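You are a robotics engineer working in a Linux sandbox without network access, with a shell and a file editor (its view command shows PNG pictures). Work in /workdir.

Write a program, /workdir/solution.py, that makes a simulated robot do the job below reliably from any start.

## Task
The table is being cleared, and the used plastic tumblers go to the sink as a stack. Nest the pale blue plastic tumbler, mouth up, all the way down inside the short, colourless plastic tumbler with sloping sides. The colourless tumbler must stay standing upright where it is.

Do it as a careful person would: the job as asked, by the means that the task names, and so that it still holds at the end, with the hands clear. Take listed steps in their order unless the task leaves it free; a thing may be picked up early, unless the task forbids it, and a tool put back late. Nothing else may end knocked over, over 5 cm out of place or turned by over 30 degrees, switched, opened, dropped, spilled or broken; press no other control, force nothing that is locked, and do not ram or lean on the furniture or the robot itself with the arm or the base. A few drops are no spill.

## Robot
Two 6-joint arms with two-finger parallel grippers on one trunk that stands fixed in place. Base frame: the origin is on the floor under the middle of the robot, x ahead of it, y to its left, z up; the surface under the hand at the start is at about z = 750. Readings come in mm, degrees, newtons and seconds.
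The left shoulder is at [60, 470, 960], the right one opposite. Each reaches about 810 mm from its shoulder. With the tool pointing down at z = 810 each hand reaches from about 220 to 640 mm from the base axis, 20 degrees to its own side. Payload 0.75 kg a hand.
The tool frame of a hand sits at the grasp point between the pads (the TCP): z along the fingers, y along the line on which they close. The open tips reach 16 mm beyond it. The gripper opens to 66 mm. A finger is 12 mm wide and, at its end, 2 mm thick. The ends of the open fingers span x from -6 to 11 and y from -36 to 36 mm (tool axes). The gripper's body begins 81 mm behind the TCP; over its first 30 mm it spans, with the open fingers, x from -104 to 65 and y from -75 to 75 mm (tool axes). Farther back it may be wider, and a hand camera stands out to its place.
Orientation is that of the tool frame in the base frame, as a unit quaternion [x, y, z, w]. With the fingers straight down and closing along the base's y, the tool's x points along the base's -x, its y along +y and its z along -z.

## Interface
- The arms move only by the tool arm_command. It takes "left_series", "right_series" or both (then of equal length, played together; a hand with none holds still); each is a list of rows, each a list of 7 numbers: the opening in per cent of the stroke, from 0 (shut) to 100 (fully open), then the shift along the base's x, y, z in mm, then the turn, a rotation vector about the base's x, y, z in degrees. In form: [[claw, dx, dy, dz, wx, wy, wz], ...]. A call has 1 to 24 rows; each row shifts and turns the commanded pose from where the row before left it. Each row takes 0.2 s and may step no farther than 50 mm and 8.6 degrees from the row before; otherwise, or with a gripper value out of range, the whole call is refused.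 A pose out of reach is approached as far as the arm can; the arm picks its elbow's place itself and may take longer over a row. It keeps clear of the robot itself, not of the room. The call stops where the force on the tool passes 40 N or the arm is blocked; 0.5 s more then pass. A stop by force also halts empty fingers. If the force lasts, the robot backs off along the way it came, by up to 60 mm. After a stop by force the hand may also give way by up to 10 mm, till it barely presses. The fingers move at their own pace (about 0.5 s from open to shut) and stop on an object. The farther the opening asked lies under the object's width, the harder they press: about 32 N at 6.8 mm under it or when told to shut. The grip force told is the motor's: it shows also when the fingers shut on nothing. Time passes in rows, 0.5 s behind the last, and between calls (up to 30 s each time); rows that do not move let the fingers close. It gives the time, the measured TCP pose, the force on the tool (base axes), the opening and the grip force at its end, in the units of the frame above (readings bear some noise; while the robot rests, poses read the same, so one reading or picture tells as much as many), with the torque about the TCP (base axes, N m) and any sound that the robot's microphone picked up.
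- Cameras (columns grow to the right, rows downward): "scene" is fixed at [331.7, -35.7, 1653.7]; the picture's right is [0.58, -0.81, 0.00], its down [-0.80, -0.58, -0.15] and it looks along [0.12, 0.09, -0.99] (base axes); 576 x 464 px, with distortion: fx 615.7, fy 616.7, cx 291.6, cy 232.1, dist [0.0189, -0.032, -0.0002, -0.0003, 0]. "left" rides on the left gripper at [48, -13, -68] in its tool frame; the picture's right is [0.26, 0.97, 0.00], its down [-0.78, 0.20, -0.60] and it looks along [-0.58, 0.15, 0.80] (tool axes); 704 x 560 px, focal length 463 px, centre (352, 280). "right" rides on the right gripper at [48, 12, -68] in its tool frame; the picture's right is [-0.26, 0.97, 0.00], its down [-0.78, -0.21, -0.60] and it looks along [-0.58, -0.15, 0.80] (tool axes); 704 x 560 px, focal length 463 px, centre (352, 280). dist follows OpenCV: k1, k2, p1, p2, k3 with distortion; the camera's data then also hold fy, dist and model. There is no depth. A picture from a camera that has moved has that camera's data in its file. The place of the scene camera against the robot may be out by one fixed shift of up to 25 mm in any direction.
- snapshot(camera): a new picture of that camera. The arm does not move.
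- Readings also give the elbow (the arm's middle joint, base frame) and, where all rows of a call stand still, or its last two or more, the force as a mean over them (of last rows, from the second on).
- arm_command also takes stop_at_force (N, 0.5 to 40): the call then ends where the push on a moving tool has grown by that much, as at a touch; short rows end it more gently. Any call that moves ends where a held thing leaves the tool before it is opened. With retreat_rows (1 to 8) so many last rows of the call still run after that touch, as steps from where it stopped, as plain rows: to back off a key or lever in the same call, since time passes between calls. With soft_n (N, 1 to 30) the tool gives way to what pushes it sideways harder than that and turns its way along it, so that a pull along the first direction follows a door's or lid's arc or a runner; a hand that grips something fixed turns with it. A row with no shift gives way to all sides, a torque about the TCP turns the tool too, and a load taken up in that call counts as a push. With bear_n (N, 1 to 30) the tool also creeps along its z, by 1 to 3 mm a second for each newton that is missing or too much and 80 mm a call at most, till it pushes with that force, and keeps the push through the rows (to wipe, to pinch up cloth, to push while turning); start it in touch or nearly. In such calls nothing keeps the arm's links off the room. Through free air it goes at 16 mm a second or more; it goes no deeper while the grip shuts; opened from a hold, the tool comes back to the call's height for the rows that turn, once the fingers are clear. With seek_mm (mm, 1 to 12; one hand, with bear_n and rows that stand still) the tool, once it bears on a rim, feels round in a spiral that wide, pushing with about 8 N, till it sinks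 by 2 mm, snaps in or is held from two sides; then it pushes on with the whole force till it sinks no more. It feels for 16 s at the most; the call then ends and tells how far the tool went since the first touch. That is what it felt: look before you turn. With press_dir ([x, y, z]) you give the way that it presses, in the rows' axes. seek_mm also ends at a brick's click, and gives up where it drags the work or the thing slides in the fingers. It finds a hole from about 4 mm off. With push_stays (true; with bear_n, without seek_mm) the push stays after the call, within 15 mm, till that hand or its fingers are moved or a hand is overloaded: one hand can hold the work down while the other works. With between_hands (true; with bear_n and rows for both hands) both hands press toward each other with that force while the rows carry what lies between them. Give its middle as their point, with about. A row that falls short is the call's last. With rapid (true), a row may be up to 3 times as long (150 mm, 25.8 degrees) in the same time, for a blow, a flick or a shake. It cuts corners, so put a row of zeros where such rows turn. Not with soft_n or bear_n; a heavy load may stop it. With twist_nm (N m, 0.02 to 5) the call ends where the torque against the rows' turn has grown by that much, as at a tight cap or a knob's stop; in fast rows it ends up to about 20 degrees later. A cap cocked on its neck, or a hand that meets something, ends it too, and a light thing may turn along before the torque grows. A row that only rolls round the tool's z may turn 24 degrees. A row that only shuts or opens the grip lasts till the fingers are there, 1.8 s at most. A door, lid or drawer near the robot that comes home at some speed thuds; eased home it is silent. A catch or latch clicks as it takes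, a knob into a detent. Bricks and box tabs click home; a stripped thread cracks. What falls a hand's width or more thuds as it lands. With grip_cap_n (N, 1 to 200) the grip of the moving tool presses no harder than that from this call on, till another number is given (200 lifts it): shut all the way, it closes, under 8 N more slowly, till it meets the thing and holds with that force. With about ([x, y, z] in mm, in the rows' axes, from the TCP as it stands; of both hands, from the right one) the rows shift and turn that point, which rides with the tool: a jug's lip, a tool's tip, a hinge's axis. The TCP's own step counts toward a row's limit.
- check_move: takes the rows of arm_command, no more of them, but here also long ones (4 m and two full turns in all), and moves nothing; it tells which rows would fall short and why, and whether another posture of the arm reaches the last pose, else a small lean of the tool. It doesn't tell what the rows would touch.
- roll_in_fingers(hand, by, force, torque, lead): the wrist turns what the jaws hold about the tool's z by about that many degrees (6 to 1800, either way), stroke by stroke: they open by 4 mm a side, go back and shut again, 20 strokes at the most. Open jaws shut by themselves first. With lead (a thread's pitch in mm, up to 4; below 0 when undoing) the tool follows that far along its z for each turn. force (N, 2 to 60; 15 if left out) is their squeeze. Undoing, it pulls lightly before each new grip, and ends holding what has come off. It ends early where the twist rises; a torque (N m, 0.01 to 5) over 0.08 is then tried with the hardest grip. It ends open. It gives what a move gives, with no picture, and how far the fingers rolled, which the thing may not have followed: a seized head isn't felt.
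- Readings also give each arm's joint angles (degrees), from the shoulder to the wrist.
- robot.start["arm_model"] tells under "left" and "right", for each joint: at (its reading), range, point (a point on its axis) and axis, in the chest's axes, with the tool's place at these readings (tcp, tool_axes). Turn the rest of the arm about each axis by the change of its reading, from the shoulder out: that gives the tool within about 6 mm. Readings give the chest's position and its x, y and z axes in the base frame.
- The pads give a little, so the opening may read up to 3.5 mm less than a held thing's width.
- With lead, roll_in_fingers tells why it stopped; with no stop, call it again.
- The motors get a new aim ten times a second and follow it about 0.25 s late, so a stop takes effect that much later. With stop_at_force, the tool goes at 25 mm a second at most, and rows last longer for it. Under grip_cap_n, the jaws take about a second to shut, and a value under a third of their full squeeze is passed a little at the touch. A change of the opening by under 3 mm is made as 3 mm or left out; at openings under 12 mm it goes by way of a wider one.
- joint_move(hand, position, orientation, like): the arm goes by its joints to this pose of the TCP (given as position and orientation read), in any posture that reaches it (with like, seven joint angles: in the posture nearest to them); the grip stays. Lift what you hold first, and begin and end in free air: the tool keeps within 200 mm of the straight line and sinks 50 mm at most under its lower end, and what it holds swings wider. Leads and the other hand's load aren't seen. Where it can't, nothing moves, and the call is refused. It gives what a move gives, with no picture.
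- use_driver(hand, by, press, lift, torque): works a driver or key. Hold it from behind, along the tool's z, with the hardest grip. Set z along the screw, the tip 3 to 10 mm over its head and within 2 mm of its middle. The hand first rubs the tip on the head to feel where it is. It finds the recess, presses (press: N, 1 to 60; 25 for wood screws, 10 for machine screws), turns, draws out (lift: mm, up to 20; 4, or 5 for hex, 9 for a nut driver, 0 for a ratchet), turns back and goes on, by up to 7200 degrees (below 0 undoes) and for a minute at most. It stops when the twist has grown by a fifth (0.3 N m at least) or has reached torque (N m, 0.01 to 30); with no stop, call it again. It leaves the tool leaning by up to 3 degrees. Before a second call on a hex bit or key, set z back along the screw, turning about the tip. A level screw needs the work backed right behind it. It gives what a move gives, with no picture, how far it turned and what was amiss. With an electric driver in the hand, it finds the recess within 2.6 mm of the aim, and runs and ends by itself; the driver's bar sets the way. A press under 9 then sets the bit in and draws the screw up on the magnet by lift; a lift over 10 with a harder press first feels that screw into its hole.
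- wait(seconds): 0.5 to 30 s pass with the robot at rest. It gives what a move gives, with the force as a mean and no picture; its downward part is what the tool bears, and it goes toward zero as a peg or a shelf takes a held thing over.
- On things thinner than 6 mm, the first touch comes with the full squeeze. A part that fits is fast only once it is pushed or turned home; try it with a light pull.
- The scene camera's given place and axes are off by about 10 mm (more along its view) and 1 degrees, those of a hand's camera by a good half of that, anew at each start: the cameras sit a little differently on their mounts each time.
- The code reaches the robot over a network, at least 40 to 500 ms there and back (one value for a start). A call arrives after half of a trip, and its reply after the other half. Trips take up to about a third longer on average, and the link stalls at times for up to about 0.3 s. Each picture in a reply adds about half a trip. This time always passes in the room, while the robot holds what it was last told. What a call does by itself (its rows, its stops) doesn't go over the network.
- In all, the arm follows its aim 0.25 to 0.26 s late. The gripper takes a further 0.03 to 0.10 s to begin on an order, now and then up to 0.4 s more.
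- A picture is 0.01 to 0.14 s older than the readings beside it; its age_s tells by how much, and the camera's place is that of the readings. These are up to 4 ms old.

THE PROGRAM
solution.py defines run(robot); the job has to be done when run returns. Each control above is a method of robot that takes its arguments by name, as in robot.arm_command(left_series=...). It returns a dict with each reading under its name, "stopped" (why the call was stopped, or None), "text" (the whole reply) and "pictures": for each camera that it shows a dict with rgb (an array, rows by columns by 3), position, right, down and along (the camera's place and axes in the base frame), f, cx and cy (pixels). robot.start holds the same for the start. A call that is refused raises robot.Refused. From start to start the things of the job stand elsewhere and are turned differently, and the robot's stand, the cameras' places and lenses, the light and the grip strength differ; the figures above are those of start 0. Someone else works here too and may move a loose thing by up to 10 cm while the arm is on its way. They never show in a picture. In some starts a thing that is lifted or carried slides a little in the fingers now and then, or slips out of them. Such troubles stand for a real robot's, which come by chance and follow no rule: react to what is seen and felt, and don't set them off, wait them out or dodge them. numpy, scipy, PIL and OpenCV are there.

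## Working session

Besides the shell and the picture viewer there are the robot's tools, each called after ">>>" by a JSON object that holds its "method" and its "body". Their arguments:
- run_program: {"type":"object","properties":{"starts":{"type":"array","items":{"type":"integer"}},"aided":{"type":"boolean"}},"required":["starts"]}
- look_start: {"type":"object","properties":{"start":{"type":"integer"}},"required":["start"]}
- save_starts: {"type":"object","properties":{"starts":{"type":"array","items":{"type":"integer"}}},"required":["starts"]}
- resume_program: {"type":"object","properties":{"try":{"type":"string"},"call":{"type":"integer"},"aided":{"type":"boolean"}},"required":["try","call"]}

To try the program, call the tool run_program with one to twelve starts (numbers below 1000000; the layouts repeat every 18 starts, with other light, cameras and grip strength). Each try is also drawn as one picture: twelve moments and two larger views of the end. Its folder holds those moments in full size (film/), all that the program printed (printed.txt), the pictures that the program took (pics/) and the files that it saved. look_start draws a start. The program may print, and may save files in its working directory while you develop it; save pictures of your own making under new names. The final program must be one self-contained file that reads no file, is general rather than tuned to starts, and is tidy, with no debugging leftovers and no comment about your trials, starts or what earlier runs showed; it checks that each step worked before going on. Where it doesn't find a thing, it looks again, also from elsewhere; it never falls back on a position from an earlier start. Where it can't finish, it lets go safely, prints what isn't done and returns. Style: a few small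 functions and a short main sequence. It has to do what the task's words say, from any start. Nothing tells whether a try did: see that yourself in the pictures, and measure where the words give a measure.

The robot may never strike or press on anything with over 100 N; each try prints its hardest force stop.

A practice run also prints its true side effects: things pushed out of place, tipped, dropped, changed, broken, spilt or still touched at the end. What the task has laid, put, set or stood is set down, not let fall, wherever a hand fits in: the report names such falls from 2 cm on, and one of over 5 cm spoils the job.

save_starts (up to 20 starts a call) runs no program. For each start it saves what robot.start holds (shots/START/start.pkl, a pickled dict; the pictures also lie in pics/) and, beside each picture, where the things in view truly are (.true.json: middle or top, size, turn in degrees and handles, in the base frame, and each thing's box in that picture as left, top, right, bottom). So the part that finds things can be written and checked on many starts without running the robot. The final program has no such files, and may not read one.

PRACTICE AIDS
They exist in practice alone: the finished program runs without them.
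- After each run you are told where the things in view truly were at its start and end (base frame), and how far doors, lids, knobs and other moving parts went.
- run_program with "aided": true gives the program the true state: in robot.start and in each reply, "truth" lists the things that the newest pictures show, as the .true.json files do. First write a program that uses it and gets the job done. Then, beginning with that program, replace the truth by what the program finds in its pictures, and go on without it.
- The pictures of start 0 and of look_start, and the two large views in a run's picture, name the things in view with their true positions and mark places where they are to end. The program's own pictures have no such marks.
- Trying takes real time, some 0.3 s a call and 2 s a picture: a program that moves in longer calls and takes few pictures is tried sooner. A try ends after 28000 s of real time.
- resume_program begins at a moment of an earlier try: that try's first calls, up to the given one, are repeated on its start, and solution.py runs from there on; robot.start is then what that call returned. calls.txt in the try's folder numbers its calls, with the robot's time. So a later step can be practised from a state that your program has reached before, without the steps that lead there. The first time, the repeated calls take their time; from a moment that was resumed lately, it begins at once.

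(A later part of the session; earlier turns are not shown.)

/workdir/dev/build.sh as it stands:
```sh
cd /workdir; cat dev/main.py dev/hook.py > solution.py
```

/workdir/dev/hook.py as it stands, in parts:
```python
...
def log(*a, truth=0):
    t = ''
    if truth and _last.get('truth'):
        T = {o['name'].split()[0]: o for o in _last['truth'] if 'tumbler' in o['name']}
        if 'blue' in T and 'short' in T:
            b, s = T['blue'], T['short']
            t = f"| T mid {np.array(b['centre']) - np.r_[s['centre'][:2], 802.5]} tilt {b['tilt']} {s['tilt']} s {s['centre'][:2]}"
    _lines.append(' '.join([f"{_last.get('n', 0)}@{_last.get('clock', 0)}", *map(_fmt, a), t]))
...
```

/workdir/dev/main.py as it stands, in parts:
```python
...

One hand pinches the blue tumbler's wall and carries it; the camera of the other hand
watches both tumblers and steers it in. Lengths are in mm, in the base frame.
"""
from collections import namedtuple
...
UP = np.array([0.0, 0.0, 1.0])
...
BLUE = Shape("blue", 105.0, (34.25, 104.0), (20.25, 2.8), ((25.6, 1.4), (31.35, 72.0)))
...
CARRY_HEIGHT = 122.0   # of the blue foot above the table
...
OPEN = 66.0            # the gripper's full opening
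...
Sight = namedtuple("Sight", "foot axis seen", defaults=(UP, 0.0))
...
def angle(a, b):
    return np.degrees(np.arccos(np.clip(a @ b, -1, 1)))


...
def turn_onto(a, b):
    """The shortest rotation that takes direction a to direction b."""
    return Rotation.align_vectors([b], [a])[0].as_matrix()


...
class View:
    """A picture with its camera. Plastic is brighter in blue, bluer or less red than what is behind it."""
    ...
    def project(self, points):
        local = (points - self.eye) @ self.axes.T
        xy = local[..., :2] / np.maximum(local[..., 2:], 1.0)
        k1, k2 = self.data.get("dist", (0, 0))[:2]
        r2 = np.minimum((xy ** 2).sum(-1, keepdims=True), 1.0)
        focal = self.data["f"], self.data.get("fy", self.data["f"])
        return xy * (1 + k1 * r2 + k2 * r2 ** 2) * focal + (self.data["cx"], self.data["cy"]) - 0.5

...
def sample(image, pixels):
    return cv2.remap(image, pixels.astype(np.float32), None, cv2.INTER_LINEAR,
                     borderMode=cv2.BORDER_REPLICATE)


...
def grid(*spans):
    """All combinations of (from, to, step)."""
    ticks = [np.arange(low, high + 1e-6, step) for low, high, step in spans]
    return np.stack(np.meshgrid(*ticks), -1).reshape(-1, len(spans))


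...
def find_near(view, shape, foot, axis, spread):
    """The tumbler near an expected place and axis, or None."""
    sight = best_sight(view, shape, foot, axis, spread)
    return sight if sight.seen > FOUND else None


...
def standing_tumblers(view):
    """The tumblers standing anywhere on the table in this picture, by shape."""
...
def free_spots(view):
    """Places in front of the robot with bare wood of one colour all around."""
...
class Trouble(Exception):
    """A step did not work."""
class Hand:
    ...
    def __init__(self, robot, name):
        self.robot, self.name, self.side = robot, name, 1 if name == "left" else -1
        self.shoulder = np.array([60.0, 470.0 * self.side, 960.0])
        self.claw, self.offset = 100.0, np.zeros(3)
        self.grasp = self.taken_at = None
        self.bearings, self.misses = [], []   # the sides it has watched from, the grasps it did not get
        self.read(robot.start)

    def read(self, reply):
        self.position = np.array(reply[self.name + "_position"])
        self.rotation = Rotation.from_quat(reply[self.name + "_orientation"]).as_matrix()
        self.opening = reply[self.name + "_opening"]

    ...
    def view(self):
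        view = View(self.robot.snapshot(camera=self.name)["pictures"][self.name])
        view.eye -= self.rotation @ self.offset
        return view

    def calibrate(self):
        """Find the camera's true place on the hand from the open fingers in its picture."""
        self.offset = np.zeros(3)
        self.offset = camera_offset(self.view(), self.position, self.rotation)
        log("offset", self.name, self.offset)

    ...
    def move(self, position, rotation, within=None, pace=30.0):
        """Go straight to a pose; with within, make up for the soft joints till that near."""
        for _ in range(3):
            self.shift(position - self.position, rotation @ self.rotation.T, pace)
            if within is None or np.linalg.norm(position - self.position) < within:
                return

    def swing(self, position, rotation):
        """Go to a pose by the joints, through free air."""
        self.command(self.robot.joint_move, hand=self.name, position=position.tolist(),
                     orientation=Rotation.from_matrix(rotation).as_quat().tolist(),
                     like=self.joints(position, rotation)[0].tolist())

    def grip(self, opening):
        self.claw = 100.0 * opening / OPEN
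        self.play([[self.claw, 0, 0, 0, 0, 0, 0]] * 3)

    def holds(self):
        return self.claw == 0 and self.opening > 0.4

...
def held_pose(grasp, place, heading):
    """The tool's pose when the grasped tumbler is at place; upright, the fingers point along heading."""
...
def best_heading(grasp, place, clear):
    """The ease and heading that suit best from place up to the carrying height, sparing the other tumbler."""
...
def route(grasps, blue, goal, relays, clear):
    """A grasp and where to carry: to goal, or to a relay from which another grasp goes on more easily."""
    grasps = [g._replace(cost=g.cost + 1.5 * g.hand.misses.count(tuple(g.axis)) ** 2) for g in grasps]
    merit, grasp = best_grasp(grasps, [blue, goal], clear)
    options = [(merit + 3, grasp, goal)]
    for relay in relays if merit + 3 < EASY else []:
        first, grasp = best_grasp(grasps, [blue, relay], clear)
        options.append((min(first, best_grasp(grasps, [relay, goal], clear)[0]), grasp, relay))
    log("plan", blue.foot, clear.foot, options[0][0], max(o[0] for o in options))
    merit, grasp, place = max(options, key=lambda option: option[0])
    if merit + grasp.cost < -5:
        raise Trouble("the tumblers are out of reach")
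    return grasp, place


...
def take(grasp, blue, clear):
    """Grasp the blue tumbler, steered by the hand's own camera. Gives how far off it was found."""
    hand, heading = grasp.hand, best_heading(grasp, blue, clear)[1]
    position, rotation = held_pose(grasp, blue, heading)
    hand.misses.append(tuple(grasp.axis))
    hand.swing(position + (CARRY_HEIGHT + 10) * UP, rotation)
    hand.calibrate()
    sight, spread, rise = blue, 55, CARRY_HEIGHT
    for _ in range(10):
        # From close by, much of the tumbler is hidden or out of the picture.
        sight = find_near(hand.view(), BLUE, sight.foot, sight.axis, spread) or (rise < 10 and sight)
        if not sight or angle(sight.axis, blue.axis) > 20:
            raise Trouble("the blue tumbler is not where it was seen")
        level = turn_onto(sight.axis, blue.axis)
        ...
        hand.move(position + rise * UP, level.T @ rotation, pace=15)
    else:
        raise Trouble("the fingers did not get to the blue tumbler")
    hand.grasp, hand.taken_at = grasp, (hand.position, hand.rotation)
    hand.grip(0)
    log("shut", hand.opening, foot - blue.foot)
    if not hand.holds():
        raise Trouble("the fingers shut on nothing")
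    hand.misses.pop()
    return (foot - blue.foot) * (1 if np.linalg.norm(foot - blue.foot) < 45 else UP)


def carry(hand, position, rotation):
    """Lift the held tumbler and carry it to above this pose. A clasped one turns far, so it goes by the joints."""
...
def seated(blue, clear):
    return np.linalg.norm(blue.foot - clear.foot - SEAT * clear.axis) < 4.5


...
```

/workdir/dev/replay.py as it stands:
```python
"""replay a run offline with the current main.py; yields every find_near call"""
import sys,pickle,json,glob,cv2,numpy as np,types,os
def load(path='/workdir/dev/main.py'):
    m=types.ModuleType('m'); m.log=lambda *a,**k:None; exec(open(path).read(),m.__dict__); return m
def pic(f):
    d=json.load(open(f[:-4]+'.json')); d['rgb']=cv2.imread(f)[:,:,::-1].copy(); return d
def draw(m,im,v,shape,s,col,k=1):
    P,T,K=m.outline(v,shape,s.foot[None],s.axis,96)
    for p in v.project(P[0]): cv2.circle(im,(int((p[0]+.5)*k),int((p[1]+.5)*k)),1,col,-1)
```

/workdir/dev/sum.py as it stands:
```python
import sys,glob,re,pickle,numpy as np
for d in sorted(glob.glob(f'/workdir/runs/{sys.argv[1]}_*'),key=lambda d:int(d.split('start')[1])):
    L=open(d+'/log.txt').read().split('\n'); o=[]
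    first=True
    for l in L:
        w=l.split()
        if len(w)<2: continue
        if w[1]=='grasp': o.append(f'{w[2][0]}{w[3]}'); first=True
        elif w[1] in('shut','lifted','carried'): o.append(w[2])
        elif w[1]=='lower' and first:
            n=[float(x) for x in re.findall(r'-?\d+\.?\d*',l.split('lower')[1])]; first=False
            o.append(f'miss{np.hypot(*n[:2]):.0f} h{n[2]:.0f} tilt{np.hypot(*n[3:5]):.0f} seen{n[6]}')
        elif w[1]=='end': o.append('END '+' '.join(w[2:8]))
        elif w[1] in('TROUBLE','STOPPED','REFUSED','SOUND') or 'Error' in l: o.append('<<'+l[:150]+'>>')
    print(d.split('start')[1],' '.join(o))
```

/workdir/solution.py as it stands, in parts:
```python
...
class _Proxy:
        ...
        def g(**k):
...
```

```bash
cd /workdir && grep -E 'lower|STOP|sunk' runs/022_start74/log.txt | cut -c1-330 | sed 's/@None//'; python3 - <<'E'
import pickle, numpy as np
np.set_printoptions(precision=1,suppress=True,linewidth=200)
c=pickle.load(open('runs/022_start74/calls.pkl','rb'))
for i in range(15,40):
    n,k,o=c[i]
    if n=='arm_command' and 'left_series' in k:
        r=np.array(k.get('left_series'))
        print(i+1,r[:,1:].sum(0),o['left_position'],o['left_joint angles'],o['left_force'],'reach' if 'out of reach' in o['text'] else '')
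E
grep -E 'pick|shut|lift|lower|STOP|sunk' runs/022_start92/log.txt | cut -c1-130 | sed 's/@None//'; python3 dev/show.py 022_start92:5,6,7 2>&1 | tail -3
```

```text
20 lower [27.4 2.1 144.9] [-10.7 7.4 55.8] 0.79 0.98 7.5 
22 lower [14.7 -2.7 135.7] [-2.5 1.3 57.2] 0.92 0.98 7.5 
24 lower [-7.8 7.7 98.3] [2.0 -2.4 57.2] 0.94 0.93 7.5 
26 lower [-2.3 0.6 106.2] [0.6 -0.9 57.3] 0.93 0.96 7.5 
27@34.7 STOPPED arm_command stopped in row 3 (left hand): the force on the tool passed its limit at 40 N (the readings are from after the stop); the commanded pose is now the measured one 
28 lower [-4.6 -2.9 75.5] [0.6 -0.2 57.3] 0.86 0.96 7.5 
30 lower [-1.5 -2.0 62.9] [0.2 0.1 57.3] 0.82 0.96 7.5 
32 lower [-0.4 1.9 39.6] [-0.1 0.2 57.3] 0.83 0.96 7.5 
34 lower [1.7 1.3 38.2] [-0.4 0.4 57.3] 0.82 0.96 7.5 
36 sunk [85.0 85.0 75.5 62.9 39.6 38.2 31.4] 
16 [  0.    0.  126.1   0.    0.    0. ] [411.7, 215.4, 952.0] [46.6, 2.8, 0.0, 116.2, -40.4, 38.7, -108.4] [0.4, 0.8, -10.1] 
17 [ 0.  -2.6 16.7 -1.8 -1.2 -0.1] [413.3, 212.8, 969.0] [46.6, 1.2, 0.0, 115.0, -39.1, 39.5, -109.3] [1.2, 0.6, -9.6] 
18 [ 177.  -147.6   -0.3   -0.8   -1.7  -19.5] [587.9, 63.1, 978.7] [39.9, 39.7, 0.0, 54.9, -10.9, 45.0, -156.1] [-20.4, 16.2, -5.1] 
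21 [ -9.7 -14.4 -20.4   7.5  10.8   0. ] [582.5, 48.7, 957.0] [41.0, 58.1, 0.0, 19.5, -7.4, 75.0, -159.8] [-18.1, 15.7, -3.4] 
23 [-11.2   0.7 -11.5   1.2   2.2   0. ] [570.3, 49.5, 938.1] [41.6, 56.4, 0.0, 25.4, -7.4, 74.2, -158.9] [-17.3, 16.9, -6.2] 
25 [ 4.5 -3.9 16.7 -2.4 -2.   0. ] [574.1, 45.0, 945.5] [41.7, 56.8, 0.0, 23.8, -7.3, 73.5, -158.6] [-10.4, 8.6, -6.6] 
27 [  1.3   0.8 -20.   -0.9  -0.6   0. ] [572.2, 43.6, 914.4] [41.7, 53.9, 0.0, 35.4, -7.2, 64.3, -157.7] [13.6, -12.0, 2.7] 
29 [  3.7   3.2 -19.7  -0.2  -0.6   0. ] [574.5, 44.9, 902.0] [41.4, 53.7, 0.0, 38.3, -7.2, 61.1, -157.7] [10.6, -9.8, 5.0] 
31 [  1.2   1.8 -19.8   0.1  -0.2   0. ] [575.8, 48.7, 879.3] [41.1, 53.5, 0.0, 43.3, -7.5, 56.1, -157.4] [-9.7, 8.4, -1.7] 
33 [ 0.6 -2.2 -8.6  0.2  0.1  0. ] [577.3, 48.7, 878.1] [41.1, 53.6, 0.0, 43.2, -7.9, 55.7, -156.9] [-15.3, 13.6, 1.4] 
35 [-0.9 -1.9 -7.3  0.4  0.4  0. ] [577.1, 47.0, 871.0] [41.3, 55.0, 0.0, 41.9, -8.2, 56.4, -156.5] [-23.1, 21.4, -0.8] 
37 [0. 0. 0. 0. 0. 0.] [577.2, 46.6, 869.6] [41.3, 55.2, 0.0, 41.6, -8.2, 56.6, -156.7] [-18.8, 17.5, 0.7] 
38 [ 0.  0. 90.  0.  0.  0.] [578.8, 44.7, 955.3] [41.4, 60.0, 0.0, 15.9, -7.1, 77.3, -159.6] [-3.7, 3.6, -0.4] 
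40 [ 0.   0.  44.7  0.   0.   0. ] [579.0, 44.2, 956.9] [41.4, 60.0, 0.0, 15.6, -7.1, 77.3, -159.6] [3.8, -3.1, 1.6] reach
6 pick [9.7 16.8 -134.3] [2.7 0.2 57.2] 1.00 
8 pick [5.1 3.1 -68.4] [2.0 0.1 57.3] 0.84 
10 pick [1.5 -0.0 -48.7] [1.5 -0.0 57.3] 0.83 
12 pick [2.0 0.7 -5.3] [0.3 -0.1 57.3] 0.84 
14 pick [0.8 -1.1 0.8] [-0.0 -0.0 57.3] 0.84 
15@17.6 shut 8.1 [19.4 20.0 2.6] 
17@19.9 lifted 2.4 
20 lower [40.3 -8.8 127.3] [-12.5 3.4 55.8] 0.94 0.98 2.2 
22 lower [2.0 5.1 116.3] [-0.7 -0.6 57.3] 0.92 0.94 2.2 
24 lower [2.7 0.4 101.7] [-0.3 0.0 57.3] 0.93 0.94 2.2 
26 lower [-2.6 0.9 75.1] [0.5 -0.3 57.3] 0.89 0.94 2.2 
28 lower [-0.4 -1.1 61.3] [-0.3 0.3 57.3] 0.85 0.94 2.2 
30 lower [-0.1 -1.1 41.7] [-0.1 0.3 57.3] 0.83 0.94 2.2 
32 sunk [85.0 85.0 75.1 61.3 41.7 31.2] 
022_start92 20 ['enter', 'find_target', 'find_near'] colourless 0.98 0.98 [0. 0. 0.] [-0.59 -3.42 57.2 ]
022_start92 20 ['nest', 'enter', 'find_held'] blue 0.94 0.94 [0. 0. 0.] [-13.05   0.07  55.79]
022_start92 22 ['nest', 'enter', 'find_near'] blue 0.92 0.92 [0. 0. 0.] [-1.29 -4.06 57.14]
```

View /workdir/v/a.jpg

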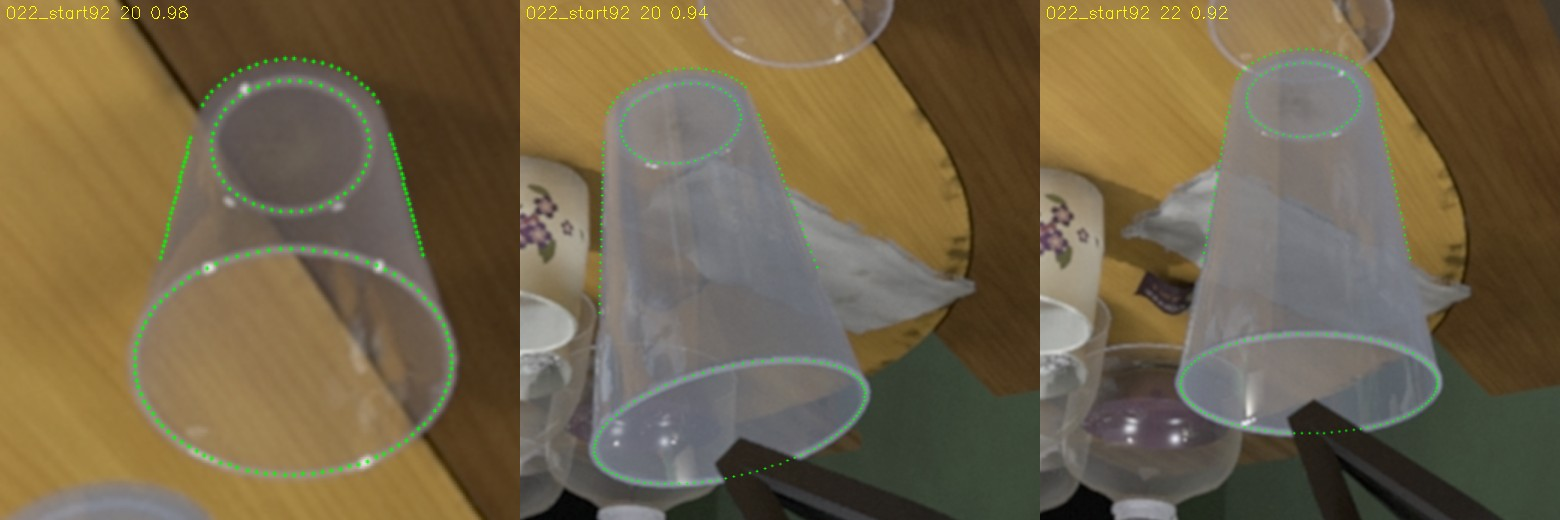

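```bash
cd /workdir && python3 - <<'E'
import sys; sys.path.insert(0,'/workdir/dev')
from replay import *
m=load(); np.set_printoptions(precision=2,suppress=True,linewidth=200)
res=[]; seen=set()
fs=[(k,f'/workdir/shots/{k}/pics/000_scene.png') for k in range(58)]
for d in sorted(glob.glob('/workdir/runs/0*_start*'))[::-1]:
    k=int(d.split('start')[1])
    if k>57 and k not in seen:
        seen.add(k); fs.append((k,sorted(glob.glob(d+'/pics/*_scene.png'))[1]))
for k,f in fs:
    v=m.View(pic(f))
    spots = m.grid((340, 460, 40), (-200, 200, 40), (750, 750, 1))
    patches = v.project(spots[:, None] + m.grid((-60, 60, 20), (-60, 60, 20), (0, 0, 1)))
    colours = np.log(m.sample(cv2.blur(v.rgb, (5, 5)), patches) + 10)
    usual = np.median(colours, axis=1, keepdims=True)
    res.append((round(float(np.percentile(np.diff(usual).max((1,2)),30)),2),k,len(m.free_spots(v))))
print(sorted(res)[::-1][:14]); print(sorted(res)[:3])
n=[]
for d in sorted(glob.glob('/workdir/runs/02*_start*')):
    n.append((len(m.free_spots(m.View(pic(sorted(glob.glob(d+'/pics/*_scene.png'))[1])))),d.split('/')[-1]))
print(sorted(n)[:10])
E
```

```text
Traceback (most recent call last):
  File "<stdin>", line 9, in <module>
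IndexError: list index out of range
```

```bash
cd /workdir && python3 - <<'E'
import sys; sys.path.insert(0,'/workdir/dev')
from replay import *
m=load(); np.set_printoptions(precision=2,suppress=True,linewidth=200)
res=[]; seen=set()
fs=[(k,f'/workdir/shots/{k}/pics/000_scene.png') for k in range(58)]
for d in sorted(glob.glob('/workdir/runs/0*_start*'))[::-1]:
    k=int(d.split('start')[1])
    if k>57 and k not in seen:
        seen.add(k); fs.append((k,sorted(glob.glob(d+'/pics/*_scene.png'))[:2][-1]))
for k,f in fs:
    v=m.View(pic(f))
    spots = m.grid((340, 460, 40), (-200, 200, 40), (750, 750, 1))
    patches = v.project(spots[:, None] + m.grid((-60, 60, 20), (-60, 60, 20), (0, 0, 1)))
    colours = np.log(m.sample(cv2.blur(v.rgb, (5, 5)), patches) + 10)
    usual = np.median(colours, axis=1, keepdims=True)
    res.append((round(float(np.percentile(np.diff(usual).max((1,2)),30)),2),k,len(m.free_spots(v))))
print(sorted(res)[::-1][:14]); print(sorted(res)[:3])
n=[]
for d in sorted(glob.glob('/workdir/runs/02*_start*')):
    n.append((len(m.free_spots(m.View(pic(sorted(glob.glob(d+'/pics/*_scene.png'))[1])))),d.split('/')[-1]))
print(sorted(n)[:10])
E
```

```text
[(-0.22, 108, 19), (-0.22, 13, 0), (-0.23, 10, 13), (-0.24, 74, 17), (-0.25, 49, 15), (-0.25, 17, 7), (-0.25, 6, 6), (-0.26, 300122, 14), (-0.26, 2113, 14), (-0.26, 206, 11), (-0.26, 146, 28), (-0.26, 36, 23), (-0.26, 34, 14), (-0.26, 29, 2)]
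[(-0.38, 14, 7), (-0.38, 40, 9), (-0.38, 43, 10)]
[(0, '021_start55'), (6, '022_start203'), (7, '020_start45'), (9, '020_start39'), (9, '020_start41'), (9, '020_start47'), (9, '022_start207'), (10, '022_start204'), (11, '022_start206'), (12, '020_start37')]
```

```bash
cd /workdir && python3 - <<'E'
s=open('dev/main.py').read()
def rep(a,b):
    global s
    assert s.count(a)==1,(a,s.count(a))
    s=s.replace(a,b)
rep("self.bearings, self.misses = [], []   # the sides it has watched from, the grasps it did not get",
    "self.bearings, self.used = [], []   # the sides it has watched from, the grasps it has used")
rep("g.cost + 1.5 * g.hand.misses.count(tuple(g.axis)) ** 2","g.cost + 2.5 * g.hand.used.count(tuple(g.axis)) ** 2")
rep("    hand.misses.append(tuple(grasp.axis))\n","    hand.used.append(tuple(grasp.axis))\n")
rep("    hand.misses.pop()\n","")
rep('''    """A grasp and where to carry: to goal, or to a relay from which another grasp goes on more easily."""''',
'''    """A grasp and where to carry: to goal, or to a relay from which another grasp goes on more easily.

    A grasp that was used before and left the job undone is liked less.
    """''')
open('dev/main.py','w').write(s)
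E
cat > dev/final.sh <<'E'
cd /workdir; grep -vE '^\s*log\(' dev/main.py > solution.py; python3 -m py_compile solution.py && awk 'length>115{print FILENAME": "FNR": "length}' solution.py; grep -n 'log(' solution.py | grep -v np.log; python3 -m pyflakes solution.py 2>/dev/null; wc -l solution.py
E
sh dev/final.sh; sed -n '/^# -* steps/,$p' solution.py
```

```text
solution.py: 131: 118
solution.py: 499: 117
solution.py: 735: 116
821 solution.py
# ---------------------------------------------------------------- steps

def looks(robot, hands):
    """Views of the table: the scene camera's, then each hand's in two directions."""
    yield View(robot.snapshot(camera="scene")["pictures"]["scene"])
    for (x, y), hand in product(((450, 100), (330, -50)), hands):
        eye = np.array([330.0, 280.0 * hand.side, 1170.0])
        hand.swing(*hand.aimed(eye, np.array([x, y * hand.side, TABLE + 50])))
        view = hand.view()
        hand.park()
        yield view


def survey(robot, hands):
    """The blue tumbler, the colourless one and free spots. A tumbler seen alone may be the stack of both."""
    found, spots = {}, np.empty((0, 3))
    for view in looks(robot, hands):
        found, spots = standing_tumblers(view) | found, np.unique(np.r_[spots, free_spots(view)], axis=0)
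        if BLUE not in found and (fallen := fallen_tumbler(view)):
            found[BLUE] = fallen
        if len(found) == 2 and len(spots) > 5:
            break
    clear = found.get(CLEAR, found.get(BLUE))
    if clear is None or not stands(clear):
        raise Trouble("the colourless tumbler was not seen standing on the table")
    return found.get(BLUE, clear), clear, spots


def take(grasp, blue, clear):
    """Grasp the blue tumbler, steered by the hand's own camera. Gives how far off it was found."""
    hand, heading = grasp.hand, best_heading(grasp, blue, clear)[1]
    position, rotation = held_pose(grasp, blue, heading)
    hand.used.append(tuple(grasp.axis))
    hand.swing(position + (CARRY_HEIGHT + 10) * UP, rotation)
    hand.calibrate()
    sight, spread, rise = blue, 55, CARRY_HEIGHT
    for _ in range(10):
        # From close by, much of the tumbler is hidden or out of the picture.
        sight = find_near(hand.view(), BLUE, sight.foot, sight.axis, spread) or (rise < 10 and sight)
        if not sight or angle(sight.axis, blue.axis) > 20:
            raise Trouble("the blue tumbler is not where it was seen")
        level = turn_onto(sight.axis, blue.axis)
        foot = hand.position + level @ (sight.foot - hand.position)
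        position, rotation = held_pose(grasp, Sight(foot, blue.axis), heading)
        height, miss = hand.position[2] - position[2], np.linalg.norm((position - hand.position)[:2])
        if height < 2.5 and miss < 4:
            break
        hand.claw, spread = 100.0 * grasp.gape / OPEN, 25
        if height > 15 and (height > 65 or miss > 6):
            rise = 50 if miss < 15 else 70
        else:
            rise = 0 if height < 15 else 6
        hand.move(position + rise * UP, level.T @ rotation, pace=15)
    else:
        raise Trouble("the fingers did not get to the blue tumbler")
    hand.grasp, hand.taken_at = grasp, (hand.position, hand.rotation)
    hand.grip(0)
    if not hand.holds():
        raise Trouble("the fingers shut on nothing")
    return (foot - blue.foot) * (1 if np.linalg.norm(foot - blue.foot) < 45 else UP)


def carry(hand, position, rotation):
    """Lift the held tumbler and carry it to above this pose. A clasped one turns far, so it goes by the joints."""
    above = position + (CARRY_HEIGHT if hand.grasp.wind else SWING_HEIGHT) * UP
    if hand.position[2] < above[2] - 12:
        hand.move(np.r_[hand.position[:2], above[2]], hand.rotation, within=12)
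    if not hand.grasp.wind:
        with suppress(Trouble):
            hand.swing(above, rotation)
    hand.move(above, rotation, within=15)
    if not hand.holds():
        raise Trouble("the blue tumbler slipped out of the fingers")


def let_go(hand):
    """Open and draw back: up out of the mouth, or from around the body the way that the fingers lie."""
    hand.grip(24 if hand.grasp.wind else OPEN)
    hand.shift(90 * (UP if hand.grasp.wind else -hand.rotation[:, 2]), pace=15)


def set_down(hand, position, rotation):
    """Put the held tumbler on the table, with the tool at this pose."""
    carry(hand, position, rotation)
    try:
        hand.move(position + 25 * UP, rotation, pace=12)
        hand.move(position - 4 * UP, rotation, pace=6)
    finally:
        let_go(hand)


def find_held(view, hand):
    """The blue tumbler in the other hand's fingers, where it may have swung round."""
    sights = []
    for swing in (0, 15, -15, 30):
        rotation = hand.rotation @ Rotation.from_euler("y", swing, degrees=True).as_matrix()
        foot, axis = hand.position + rotation @ hand.grasp.foot, rotation @ hand.grasp.axis
        sights.append(best_sight(view, BLUE, foot, axis, 45))
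        if sights[-1].seen > SURE:
            break
    if clearest(sights).seen < FOUND:
        raise Trouble("the blue tumbler is not seen in the fingers")
    return clearest(sights)


def find_target(view, place, spread):
    """The colourless tumbler, still standing near place."""
    target = find_near(view, CLEAR, place.foot, place.axis, spread)
    if target is None or abs(target.foot[2] - TABLE) > 45 or angle(target.axis, UP) > 15:
        raise Trouble("the colourless tumbler is not where it was seen")
    return target


def height_in(blue, clear):
    """How high the blue foot is above the colourless one's."""
    return (blue.foot - clear.foot) @ clear.axis


def righting(hand, way, axis):
    """The shift and turn that move the held tumbler's foot by way and right it as far as the arm reaches."""
    tilt, lever = Rotation.from_matrix(turn_onto(axis, UP)).as_rotvec(), -hand.rotation @ hand.grasp.foot
    for share in np.linspace(1, 0, 11):
        turn = Rotation.from_rotvec(share * tilt).as_matrix()
        shift = way + turn @ lever - lever
        if hand.joints(hand.position + shift, turn @ hand.rotation)[1] > 4:
            break
    return shift, turn


def step_down(hand, blue, target):
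    """A step toward the seat that keeps the farther from the rim the worse the tumblers line up.

    Gives where the blue tumbler should then be.
    """
    level = turn_onto(target.axis, UP)
    offset, axis = level @ (blue.foot - target.foot), level @ blue.axis
    goal = max(offset[2] - 20, min(SEAT - 1, offset[2] - 3))
    if offset[2] > ENTERED:
        righted = righting(hand, offset[2] * UP - offset, axis)[1] @ axis
        error = max(np.linalg.norm(offset[:2]), 1.5 * angle(axis, righted), angle(righted, UP) - 9)
        goal = max(goal, CLEAR.height + min(4 * error - 14, 40))
    position, rotation = hand.position, hand.rotation
    with suppress(Trouble):   # joint friction can pass for a touch; the next picture tells
        hand.shift(*righting(hand, goal * UP - offset, axis), pace=10)
    if not hand.holds():
        raise Trouble("the blue tumbler slipped out of the fingers")
    foot = blue.foot + hand.position - position + (hand.rotation - rotation) @ hand.grasp.foot
    return Sight(foot, hand.rotation @ rotation.T @ blue.axis)


def enter(hand, watcher, place):
    """Steer the held tumbler's foot into the mouth of the one at place. Gives both as last seen."""
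    view = watcher.view()
    target, blue = find_target(view, place, 60), find_held(view, hand)
    for _ in range(15):
        if height_in(blue, target) <= ENTERED:
            return blue, target
        expected = step_down(hand, blue, target)
        view = watcher.view()
        blue = find_near(view, BLUE, expected.foot, expected.axis, 20) or find_held(view, hand)
        if height_in(blue, target) > CLEAR.height + 3:
            target = find_target(view, target, 20)
    raise Trouble("the blue tumbler did not go into the mouth")


def sink(hand, watcher, blue, target):
    """Lower the entered tumbler till it is at its seat or goes no farther."""
    heights = [CLEAR.height] * 2 + [height_in(blue, target)]
    while SEAT + 1 < heights[-1] < heights[-3] - 1:
        expected = step_down(hand, blue, target)
        blue = find_near(watcher.view(), BLUE, expected.foot, expected.axis, 20) or expected
        heights.append(height_in(blue, target))


def find_stack(view, place):
    """The blue tumbler and the colourless one around it, near place."""
    clear = best_sight(view, CLEAR, place.foot, place.axis, 45)
    blue = best_sight(view, BLUE, place.foot + SEAT * place.axis, place.axis, 45)
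    pairs = [(best_sight(view, BLUE, clear.foot + rise * clear.axis, clear.axis, 20), clear) for rise in (SEAT, 60)]
    pairs.append((blue, fit(view, CLEAR, blue.foot - SEAT * blue.axis, blue.axis)))
    pairs = [(blue, clear) for blue, clear in pairs
             if blue.seen > 0.6 and clear.seen > FOUND and SEAT - 10 < height_in(blue, clear) < CLEAR.height]
    if not pairs:
        raise Trouble("the blue tumbler is not seen in the colourless one")
    blue, clear = max(pairs, key=lambda pair: pair[0].seen + pair[1].seen)
    return blue, clear


def seated(blue, clear):
    return np.linalg.norm(blue.foot - clear.foot - SEAT * clear.axis) < 4.5


def nest(hand, watcher, place):
    """Lower the held tumbler to its seat and let go. Tells whether it is then seen to sit there.

    Once inside it is not lifted again, since it wedges and would take the other along.
    """
    blue, target = enter(hand, watcher, place)
    try:
        sink(hand, watcher, blue, target)
    finally:
        let_go(hand)
    return seated(*find_stack(watcher.view(), target))


def other(hands, hand):
    return hands[hands[0] is hand]


def settle(hands, place):
    """Look whether the blue tumbler is in the one at place already; if it sticks there, guide it home."""
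    stuck = Sight(place.foot + 60 * UP)
    grasp = best_grasp(pinches(hands), [stuck], place)[1]
    watcher, heading = other(hands, grasp.hand), best_heading(grasp, stuck, place)[1]
    watch(watcher, place.foot, heading)
    blue, clear = find_stack(watcher.view(), place)
    if seated(blue, clear):
        return True
    take(grasp, Sight(place.foot + blue.foot - clear.foot), place)
    return nest(grasp.hand, watcher, clear)


def withdraw(hands):
    """Put back what a hand still holds, and take both hands clear of the table and the scene camera."""
    for hand in sorted(hands, key=Hand.holds):
        if hand.holds():
            set_down(hand, *hand.taken_at)
        hand.park()


def attempt(robot, hands):
    """One go at the job from whatever state it is in. Tells whether the job is done."""
    withdraw(hands)
    blue, clear, spots = survey(robot, hands)
    if stands(blue) and np.linalg.norm(blue.foot - clear.foot) < 55:
        return settle(hands, clear)
    grasp, goal = plan(hands, blue, clear, spots)
    hand, watcher, heading = grasp.hand, other(hands, grasp.hand), best_heading(grasp, goal, clear)[1]
    position, rotation = held_pose(grasp, goal, heading)
    bias = take(grasp, blue, clear)
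    if np.linalg.norm(goal.foot - clear.foot) > 55:
        set_down(hand, position + bias, rotation)
        return False
    carry(hand, position + bias - SEAT * UP, rotation)
    place = Sight(on_table(clear.foot + bias))
    watch(watcher, place.foot, heading)
    return nest(hand, watcher, place)


def tried(step, *arguments):
    """What a step gives, or None after printing what went wrong in it."""
    try:
        return step(*arguments)
    except Trouble as trouble:
        print(f"Trouble: {trouble}.")


def run(robot):
    hands = Hand(robot, "left"), Hand(robot, "right")
    done = any(tried(attempt, robot, hands) for _ in range(ATTEMPTS))
    tried(withdraw, hands)
    if done:
        print("Done: the blue tumbler sits all the way down in the colourless one.")
    else:
        print("Not done: the blue tumbler is not seen to sit all the way down in the colourless one.")
```

```bash
cd /workdir && python3 - <<'E'
s=open('dev/main.py').read()
def rep(a,b):
    global s
    assert s.count(a)==1,(a,s.count(a))
    s=s.replace(a,b)
rep('''One hand pinches the blue tumbler's wall and carries it; the camera of the other hand
watches both tumblers and steers it in. Lengths are in mm, in the base frame.
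''','''One hand pinches the blue tumbler's wall and carries it; the camera of the other hand watches
both tumblers and steers it in. Where one arm does not reach both, or the blue tumbler has fallen
over, it is first stood on a free spot. Lengths are in mm, in the base frame.
''')
rep('''        found, spots = standing_tumblers(view) | found, np.unique(np.r_[spots, free_spots(view)], axis=0)
''','''        seen, spots = standing_tumblers(view), np.unique(np.r_[spots, free_spots(view)], axis=0)
        found = seen if len(seen) > len(found) else seen | found
''')
a=s.index('def take('); b=s.index('def carry(')
s=s[:a]+'''def reach(grasp, blue, heading):
    """Lower the open fingers onto the blue tumbler, steered by the hand's own camera. Gives its foot."""
    hand, sight, spread, rise = grasp.hand, blue, 55, CARRY_HEIGHT
    for _ in range(10):
        # From close by, much of the tumbler is hidden or out of the picture.
        sight = find_near(hand.view(), BLUE, sight.foot, sight.axis, spread) or (rise < 10 and sight)
        if not sight or angle(sight.axis, blue.axis) > 20:
            raise Trouble("the blue tumbler is not where it was seen")
        level = turn_onto(sight.axis, blue.axis)
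        foot = hand.position + level @ (sight.foot - hand.position)
        position, rotation = held_pose(grasp, Sight(foot, blue.axis), heading)
        height, miss = hand.position[2] - position[2], np.linalg.norm((position - hand.position)[:2])
        log("pick", position - hand.position, sight.axis * 57.3, sight.seen)
        if height < 2.5 and miss < 4:
            return foot
        hand.claw, spread = 100.0 * grasp.gape / OPEN, 25
        if height > 15 and (height > 65 or miss > 6):
            rise = 50 if miss < 15 else 70
        else:
            rise = 0 if height < 15 else 6
        hand.move(position + rise * UP, level.T @ rotation, pace=15)
    raise Trouble("the fingers did not get to the blue tumbler")


def take(grasp, blue, clear):
    """Grasp the blue tumbler. Gives the survey's error there; a large one means that it was moved instead."""
    hand, heading = grasp.hand, best_heading(grasp, blue, clear)[1]
    position, rotation = held_pose(grasp, blue, heading)
    hand.used.append(tuple(grasp.axis))
    hand.swing(position + (CARRY_HEIGHT + 10) * UP, rotation)
    hand.calibrate()
    error = reach(grasp, blue, heading) - blue.foot
    hand.grasp, hand.taken_at = grasp, (hand.position, hand.rotation)
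    hand.grip(0)
    log("shut", hand.opening, error)
    if not hand.holds():
        raise Trouble("the fingers shut on nothing")
    return error if np.linalg.norm(error) < 45 else error * UP


'''+s[b:]
a=s.index('    blue, clear = max(pairs'); b=s.index('def seated')
s=s[:a]+'''    return max(pairs, key=lambda pair: pair[0].seen + pair[1].seen)


'''+s[b:]
rep('''def seated(blue, clear):
''','''def seated(blue, clear):
    log("end", turn_onto(clear.axis, UP) @ (blue.foot - clear.foot), angle(blue.axis, clear.axis), clear.seen, blue.seen, truth=1)
''')
open('dev/main.py','w').write(s)
E
sh dev/final.sh; python3 - <<'E'
import ast,re
s=open('/workdir/solution.py').read(); t=ast.parse(s)
names=[n.name for n in ast.walk(t) if isinstance(n,(ast.FunctionDef,ast.ClassDef))]+[x.id for n in t.body if isinstance(n,ast.Assign) for tg in n.targets for x in ast.walk(tg) if isinstance(x,ast.Name)]
print([n for n in names if len(re.findall(r'\b'+n+r'\b',s))<2])
print(sorted([(n.end_lineno-n.lineno+1,n.name) for n in ast.walk(t) if isinstance(n,ast.FunctionDef)])[::-1][:8], len(names))
E
sh dev/build.sh
```

```text
solution.py: 132: 118
solution.py: 500: 117
solution.py: 741: 116
826 solution.py
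['run']
[(28, 'outline'), (25, 'fit'), (21, 'reach'), (19, 'step_down'), (18, 'fallen_tumbler'), (17, 'attempt'), (16, 'standing_tumblers'), (16, 'camera_offset')] 105
```

>>> {"method": "run_program", "body": {"starts": [208,209,210,211,212,213,214,215,216,217,226,233]}}

```text
start 208: the program ran to its end; ended at 121 s after 65 calls; force stops 0; side effects: none; picture: runs/023_start208/film.png
truly, at the start (base frame, mm): blue plastic tumbler middle [550.0, 90.0, 803.0], turned -145.0 degrees; short plastic tumbler middle [419.0, -188.0, 793.0], turned -105.0 degrees
truly, at the end (base frame, mm): blue plastic tumbler middle [418.0, -188.0, 835.0], turned -156.0 degrees; short plastic tumbler middle [418.0, -188.0, 793.0], turned -106.0 degrees; rice crumb middle [600.0, -298.0, 753.0], turned 50.0 degrees
Done: the blue tumbler sits all the way down in the colourless one.

start 209: the program ran to its end; ended at 71 s after 42 calls; force stops 0; side effects: none; picture: runs/023_start209/film.png
truly, at the start (base frame, mm): blue plastic tumbler middle [340.0, 79.0, 803.0], turned -17.0 degrees; short plastic tumbler middle [308.0, -131.0, 793.0], turned 130.0 degrees
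truly, at the end (base frame, mm): blue plastic tumbler middle [308.0, -130.0, 835.0], turned -26.0 degrees; short plastic tumbler middle [308.0, -129.0, 793.0], turned 131.0 degrees; rice crumb middle [550.0, -248.0, 753.0], turned 50.0 degrees; rice crumb middle [562.0, -226.0, 753.0], turned -90.0 degrees; rice crumb middle [557.0, -182.0, 753.0], turned 120.0 degrees
Done: the blue tumbler sits all the way down in the colourless one.

start 210: the program ran to its end; ended at 47 s after 40 calls; force stops 0; side effects: none; picture: runs/023_start210/film.png
truly, at the start (base frame, mm): blue plastic tumbler middle [469.0, -7.0, 803.0], turned -82.0 degrees; short plastic tumbler middle [331.0, -129.0, 793.0], turned 2.0 degrees; rice crumb middle [550.0, -298.0, 753.0], turned 50.0 degrees; rice crumb middle [557.0, -232.0, 753.0], turned 120.0 degrees; rice crumb middle [562.0, -276.0, 753.0], turned -90.0 degrees; rice crumb middle [590.0, -252.0, 753.0], turned -20.0 degrees; rice crumb middle [622.0, -264.0, 753.0], turned -170.0 degrees; dish rag middle [669.0, 214.0, 753.0], its own corners [[570.0, 320.0, 754.0], [652.0, 72.0, 754.0], [762.0, 109.0, 755.0], [684.0, 354.0, 753.0]], 99% lying open
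truly, at the end (base frame, mm): blue plastic tumbler middle [331.0, -127.0, 835.0], turned -81.0 degrees; short plastic tumbler middle [331.0, -127.0, 793.0], turned 2.0 degrees; rice crumb middle [550.0, -298.0, 753.0], turned 50.0 degrees; rice crumb middle [562.0, -276.0, 753.0], turned -90.0 degrees; rice crumb middle [557.0, -232.0, 753.0], turned 120.0 degrees; rice crumb middle [590.0, -252.0, 753.0], turned -20.0 degrees
Done: the blue tumbler sits all the way down in the colourless one.

start 211: the program ran to its end; ended at 48 s after 39 calls; force stops 0; side effects: none; picture: runs/023_start211/film.png
truly, at the start (base frame, mm): blue plastic tumbler middle [474.0, 275.0, 803.0], turned -90.0 degrees; short plastic tumbler middle [344.0, -8.0, 793.0], turned -7.0 degrees; rice crumb middle [557.0, -132.0, 753.0], turned 120.0 degrees; rice crumb middle [562.0, -176.0, 753.0], turned -90.0 degrees; rice crumb middle [550.0, -198.0, 753.0], turned 50.0 degrees; rice crumb middle [590.0, -152.0, 753.0], turned -20.0 degrees; rice crumb middle [622.0, -164.0, 753.0], turned -170.0 degrees
truly, at the end (base frame, mm): blue plastic tumbler middle [344.0, -6.0, 835.0], turned -112.0 degrees; short plastic tumbler middle [344.0, -6.0, 793.0], turned -8.0 degrees
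Done: the blue tumbler sits all the way down in the colourless one.

start 212: the program ran to its end; ended at 50 s after 37 calls; force stops 0; side effects: none; picture: runs/023_start212/film.png
truly, at the start (base frame, mm): blue plastic tumbler middle [300.0, 204.0, 803.0], turned -177.0 degrees; short plastic tumbler middle [267.0, -141.0, 793.0], turned -148.0 degrees; rice crumb middle [507.0, -182.0, 753.0], turned 120.0 degrees; rice crumb middle [512.0, -226.0, 753.0], turned -90.0 degrees; rice crumb middle [500.0, -248.0, 753.0], turned 50.0 degrees; rice crumb middle [540.0, -202.0, 753.0], turned -20.0 degrees; rice crumb middle [572.0, -214.0, 753.0], turned -170.0 degrees
truly, at the end (base frame, mm): blue plastic tumbler middle [267.0, -142.0, 835.0], turned 144.0 degrees; short plastic tumbler middle [267.0, -142.0, 793.0], turned -148.0 degrees; rice crumb middle [500.0, -248.0, 753.0], turned 50.0 degrees; rice crumb middle [512.0, -226.0, 753.0], turned -90.0 degrees; rice crumb middle [540.0, -202.0, 753.0], turned -20.0 degrees
Done: the blue tumbler sits all the way down in the colourless one.

start 213: the program ran to its end; ended at 105 s after 62 calls; force stops 0; side effects: none; picture: runs/023_start213/film.png
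truly, at the start (base frame, mm): blue plastic tumbler middle [439.0, 159.0, 803.0], turned 176.0 degrees; short plastic tumbler middle [465.0, -65.0, 793.0], turned -64.0 degrees; rice crumb middle [507.0, -232.0, 753.0], turned 120.0 degrees; rice crumb middle [512.0, -276.0, 753.0], turned -90.0 degrees; rice crumb middle [500.0, -298.0, 753.0], turned 50.0 degrees; rice crumb middle [540.0, -252.0, 753.0], turned -20.0 degrees; rice crumb middle [572.0, -264.0, 753.0], turned -170.0 degrees; dish rag middle [619.0, 214.0, 753.0], its own corners [[520.0, 320.0, 754.0], [602.0, 72.0, 754.0], [712.0, 109.0, 755.0], [634.0, 354.0, 753.0]], 99% lying open
truly, at the end (base frame, mm): blue plastic tumbler middle [466.0, -65.0, 835.0], turned 143.0 degrees; short plastic tumbler middle [466.0, -65.0, 793.0], turned -64.0 degrees; rice crumb middle [500.0, -298.0, 753.0], turned 50.0 degrees; rice crumb middle [512.0, -276.0, 753.0], turned -90.0 degrees; rice crumb middle [507.0, -232.0, 753.0], turned 120.0 degrees; rice crumb middle [540.0, -252.0, 753.0], turned -20.0 degrees; rice crumb middle [572.0, -264.0, 753.0], turned -170.0 degrees
Done: the blue tumbler sits all the way down in the colourless one.

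start 214: the program ran to its end; ended at 56 s after 38 calls; force stops 0; side effects: none; picture: runs/023_start214/film.png
truly, at the start (base frame, mm): blue plastic tumbler middle [526.0, 88.0, 803.0], turned -168.0 degrees; short plastic tumbler middle [383.0, -37.0, 793.0], turned 78.0 degrees; rice crumb middle [607.0, -182.0, 753.0], turned 120.0 degrees; rice crumb middle [600.0, -248.0, 753.0], turned 50.0 degrees; rice crumb middle [612.0, -226.0, 753.0], turned -90.0 degrees; dish rag middle [719.0, 264.0, 753.0], its own corners [[620.0, 370.0, 754.0], [702.0, 122.0, 754.0], [812.0, 159.0, 755.0], [734.0, 404.0, 753.0]], 99% lying open; rice crumb middle [640.0, -202.0, 753.0], turned -20.0 degrees
truly, at the end (base frame, mm): blue plastic tumbler middle [383.0, -38.0, 835.0], turned 172.0 degrees; short plastic tumbler middle [384.0, -38.0, 793.0], turned 77.0 degrees
Done: the blue tumbler sits all the way down in the colourless one.

start 215: the program ran to its end; ended at 87 s after 65 calls; force stops 0; side effects: none; picture: runs/023_start215/film.png
truly, at the start (base frame, mm): blue plastic tumbler middle [447.0, 63.0, 803.0], turned -125.0 degrees; short plastic tumbler middle [396.0, -213.0, 793.0], turned 150.0 degrees
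truly, at the end (base frame, mm): blue plastic tumbler middle [397.0, -214.0, 835.0], turned -156.0 degrees; short plastic tumbler middle [397.0, -214.0, 793.0], turned 150.0 degrees; rice crumb middle [550.0, -248.0, 753.0], turned 50.0 degrees; rice crumb middle [562.0, -226.0, 753.0], turned -90.0 degrees; rice crumb middle [557.0, -182.0, 753.0], turned 120.0 degrees
Done: the blue tumbler sits all the way down in the colourless one.

start 216: the program ran to its end; ended at 84 s after 62 calls; force stops 0; side effects: none; picture: runs/023_start216/film.png
truly, at the start (base frame, mm): blue plastic tumbler middle [510.0, 181.0, 803.0], turned -12.0 degrees; short plastic tumbler middle [543.0, -73.0, 793.0], turned 19.0 degrees; rice crumb middle [607.0, -232.0, 753.0], turned 120.0 degrees; rice crumb middle [612.0, -276.0, 753.0], turned -90.0 degrees; rice crumb middle [600.0, -298.0, 753.0], turned 50.0 degrees; rice crumb middle [640.0, -252.0, 753.0], turned -20.0 degrees
truly, at the end (base frame, mm): blue plastic tumbler middle [543.0, -71.0, 835.0], turned -48.0 degrees; short plastic tumbler middle [543.0, -71.0, 793.0], turned 19.0 degrees; rice crumb middle [600.0, -298.0, 753.0], turned 50.0 degrees
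Done: the blue tumbler sits all the way down in the colourless one.

start 217: the program ran to its end; ended at 80 s after 49 calls; force stops 0; side effects: none; picture: runs/023_start217/film.png
truly, at the start (base frame, mm): blue plastic tumbler middle [417.0, 146.0, 803.0], turned -169.0 degrees; short plastic tumbler middle [355.0, -50.0, 793.0], turned -179.0 degrees; rice crumb middle [557.0, -182.0, 753.0], turned 120.0 degrees
truly, at the end (base frame, mm): blue plastic tumbler middle [356.0, -52.0, 835.0], turned -171.0 degrees; short plastic tumbler middle [356.0, -52.0, 793.0], turned -179.0 degrees
Done: the blue tumbler sits all the way down in the colourless one.

start 226: the program ran to its end; ended at 82 s after 64 calls; force stops 0; side effects: none; picture: runs/023_start226/film.png
truly, at the start (base frame, mm): blue plastic tumbler middle [550.0, 90.0, 803.0], turned -145.0 degrees; short plastic tumbler middle [419.0, -188.0, 793.0], turned -105.0 degrees
truly, at the end (base frame, mm): blue plastic tumbler middle [419.0, -187.0, 835.0], turned 180.0 degrees; short plastic tumbler middle [419.0, -186.0, 793.0], turned -109.0 degrees; rice crumb middle [600.0, -298.0, 753.0], turned 50.0 degrees
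Done: the blue tumbler sits all the way down in the colourless one.

start 233: the program ran to its end; ended at 91 s after 69 calls; force stops 0; side effects: none; picture: runs/023_start233/film.png
truly, at the start (base frame, mm): blue plastic tumbler middle [447.0, 63.0, 803.0], turned -125.0 degrees; short plastic tumbler middle [396.0, -213.0, 793.0], turned 150.0 degrees; rice crumb middle [550.0, -248.0, 753.0], turned 50.0 degrees; rice crumb middle [557.0, -182.0, 753.0], turned 120.0 degrees; rice crumb middle [562.0, -226.0, 753.0], turned -90.0 degrees; rice crumb middle [590.0, -202.0, 753.0], turned -20.0 degrees; rice crumb middle [622.0, -214.0, 753.0], turned -170.0 degrees; dirty spoon middle [730.0, -311.0, 766.0], turned 1.0 degrees
truly, at the end (base frame, mm): blue plastic tumbler middle [396.0, -213.0, 835.0], turned -157.0 degrees; short plastic tumbler middle [396.0, -213.0, 793.0], turned 150.0 degrees; rice crumb middle [550.0, -248.0, 753.0], turned 50.0 degrees; rice crumb middle [562.0, -226.0, 753.0], turned -90.0 degrees; rice crumb middle [557.0, -182.0, 753.0], turned 120.0 degrees
Done: the blue tumbler sits all the way down in the colourless one.
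```

```bash
cd /workdir && python3 dev/sum.py 023 | sed 's/@None TROUBLE//g'
```

```text
208 l20 4.0 3.6 3.3 r20 4.2 4.0 4.0 miss15 h137 tilt7 seen0.91 END [0.1 -0.3 31.9] 0.20 0.77 0.81
209 r30 6.8 6.8 6.5 miss3 h133 tilt4 seen0.92 END [0.1 -1.2 31.0] 0.37 0.80 0.88
210 r20 4.2 4.2 4.2 miss8 h134 tilt7 seen0.89 END [0.3 -0.9 31.4] 0.46 0.79 0.85
211 l20 5.8 5.0 3.8 miss29 h138 tilt13 seen0.9 END [-0.0 1.3 31.5] 0.30 0.84 0.87
212 l30 6.1 5.4 5.1 miss12 h127 tilt6 seen0.93 END [-0.2 1.2 30.9] 0.12 0.91 0.88
213 l20 5.7 5.7 5.7 r20 5.7 5.7 5.7 miss10 h128 tilt4 seen0.9 END [0.1 -0.9 31.4] 0.44 0.79 0.85
214 l20 5.2 5.0 5.0 miss4 h125 tilt0 seen0.92 END [-0.0 1.4 31.2] 0.36 0.88 0.91
215 l20 4.4 4.4 4.4 r20 4.8 4.6 4.6 miss7 h132 tilt3 seen0.89 END [0.7 -0.1 32.1] 0.45 0.76 0.81
216 l30 7.0 7.0 7.0 r30 6.9 6.9 6.9 miss7 h125 tilt6 seen0.88 END [0.7 -1.2 31.8] 0.22 0.62 0.79
217 l20 5.7 3.1 2.1 miss21 h122 tilt13 seen0.95 END [-0.3 1.4 31.2] 0.18 0.91 0.88
226 l20 5.0 3.9 3.9 r20 6.0 5.6 5.5 miss15 h143 tilt8 seen0.91 END [0.6 -1.0 31.4] 1.1 0.70 0.86
233 l20 4.3 4.3 4.3 r20 4.6 4.3 4.3 miss10 h133 tilt3 seen0.91 END [0.6 -0.2 32.5] 0.83 0.58 0.79
```

```bash
cd /workdir && sh dev/final.sh >/dev/null; cp solution.py dev/final_a.py; grep -nE 'open\(|pickle|truth|print\(' solution.py; sed -n 1,45p solution.py
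```

```text
816:        print(f"Trouble: {trouble}.")
824:        print("Done: the blue tumbler sits all the way down in the colourless one.")
826:        print("Not done: the blue tumbler is not seen to sit all the way down in the colourless one.")
"""Nest the pale blue tumbler in the short colourless one.

One hand pinches the blue tumbler's wall and carries it; the camera of the other hand watches
both tumblers and steers it in. Where one arm does not reach both, or the blue tumbler has fallen
over, it is first stood on a free spot. Lengths are in mm, in the base frame.
"""
from collections import namedtuple
from contextlib import suppress
from itertools import product

import cv2
import numpy as np
from scipy.spatial.transform import Rotation

UP = np.array([0.0, 0.0, 1.0])
TABLE = 750.0

# A tumbler's height, its bright rim and floor ring as (radius, height), and its outer wall.
Shape = namedtuple("Shape", "name height rim ring wall")
BLUE = Shape("blue", 105.0, (34.25, 104.0), (20.25, 2.8), ((25.6, 1.4), (31.35, 72.0)))
CLEAR = Shape("colourless", 85.0, (34.25, 84.0), (20.3, 3.0), ((25.45, 1.6), (31.25, 58.0)))
RIM, RING, WALL = 0, 1, 2
FOUND, SURE = 0.45, 0.72   # shares of an outline that must show: where it is expected, and anywhere

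SEAT = 32.0            # the blue foot wedges on the colourless wall this far above the table
ENTERED = 79.0         # from this height on it is inside the mouth
CARRY_HEIGHT = 122.0   # of the blue foot above the table
SWING_HEIGHT = 170.0   # the same while it is turned upright
OPEN = 66.0            # the gripper's full opening
ATTEMPTS = 8
BITES = {20: 30.0, 30: 27.0, 40: 23.0, 50: 18.0}   # lean of the tool: depth of its tips in the mouth
EASY = 12.0            # degrees to spare in every joint are enough
# Points on the outside of the fingers and the gripper's body, in the tool frame.
GRIPPER = np.array([(x, y, z) for z in (-81, -130) for x, y in
                    ((-104, -40), (-104, 40), (-40, -75), (-40, 75), (-40, 0), (65, -75), (65, 75))]
                   + [(-10, y, z) for y, z in ((-25, 16), (25, 16), (-45, -30), (45, -30))], float)
# The corners of an open finger's silhouette in its own camera, in the tool frame.
FINGER = np.array([(-5.7, 33, -14.9), (-1.2, 33, 15.1), (9.2, 33, 15.1), (9.2, 35, 15.1), (14, 41.2, -4.9)])

# A tumbler as seen: the middle of its foot, its axis, and the share of its outline that showed.
Sight = namedtuple("Sight", "foot axis seen", defaults=(UP, 0.0))


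def unit(v):
    return v / np.linalg.norm(v, axis=-1, keepdims=True)
```

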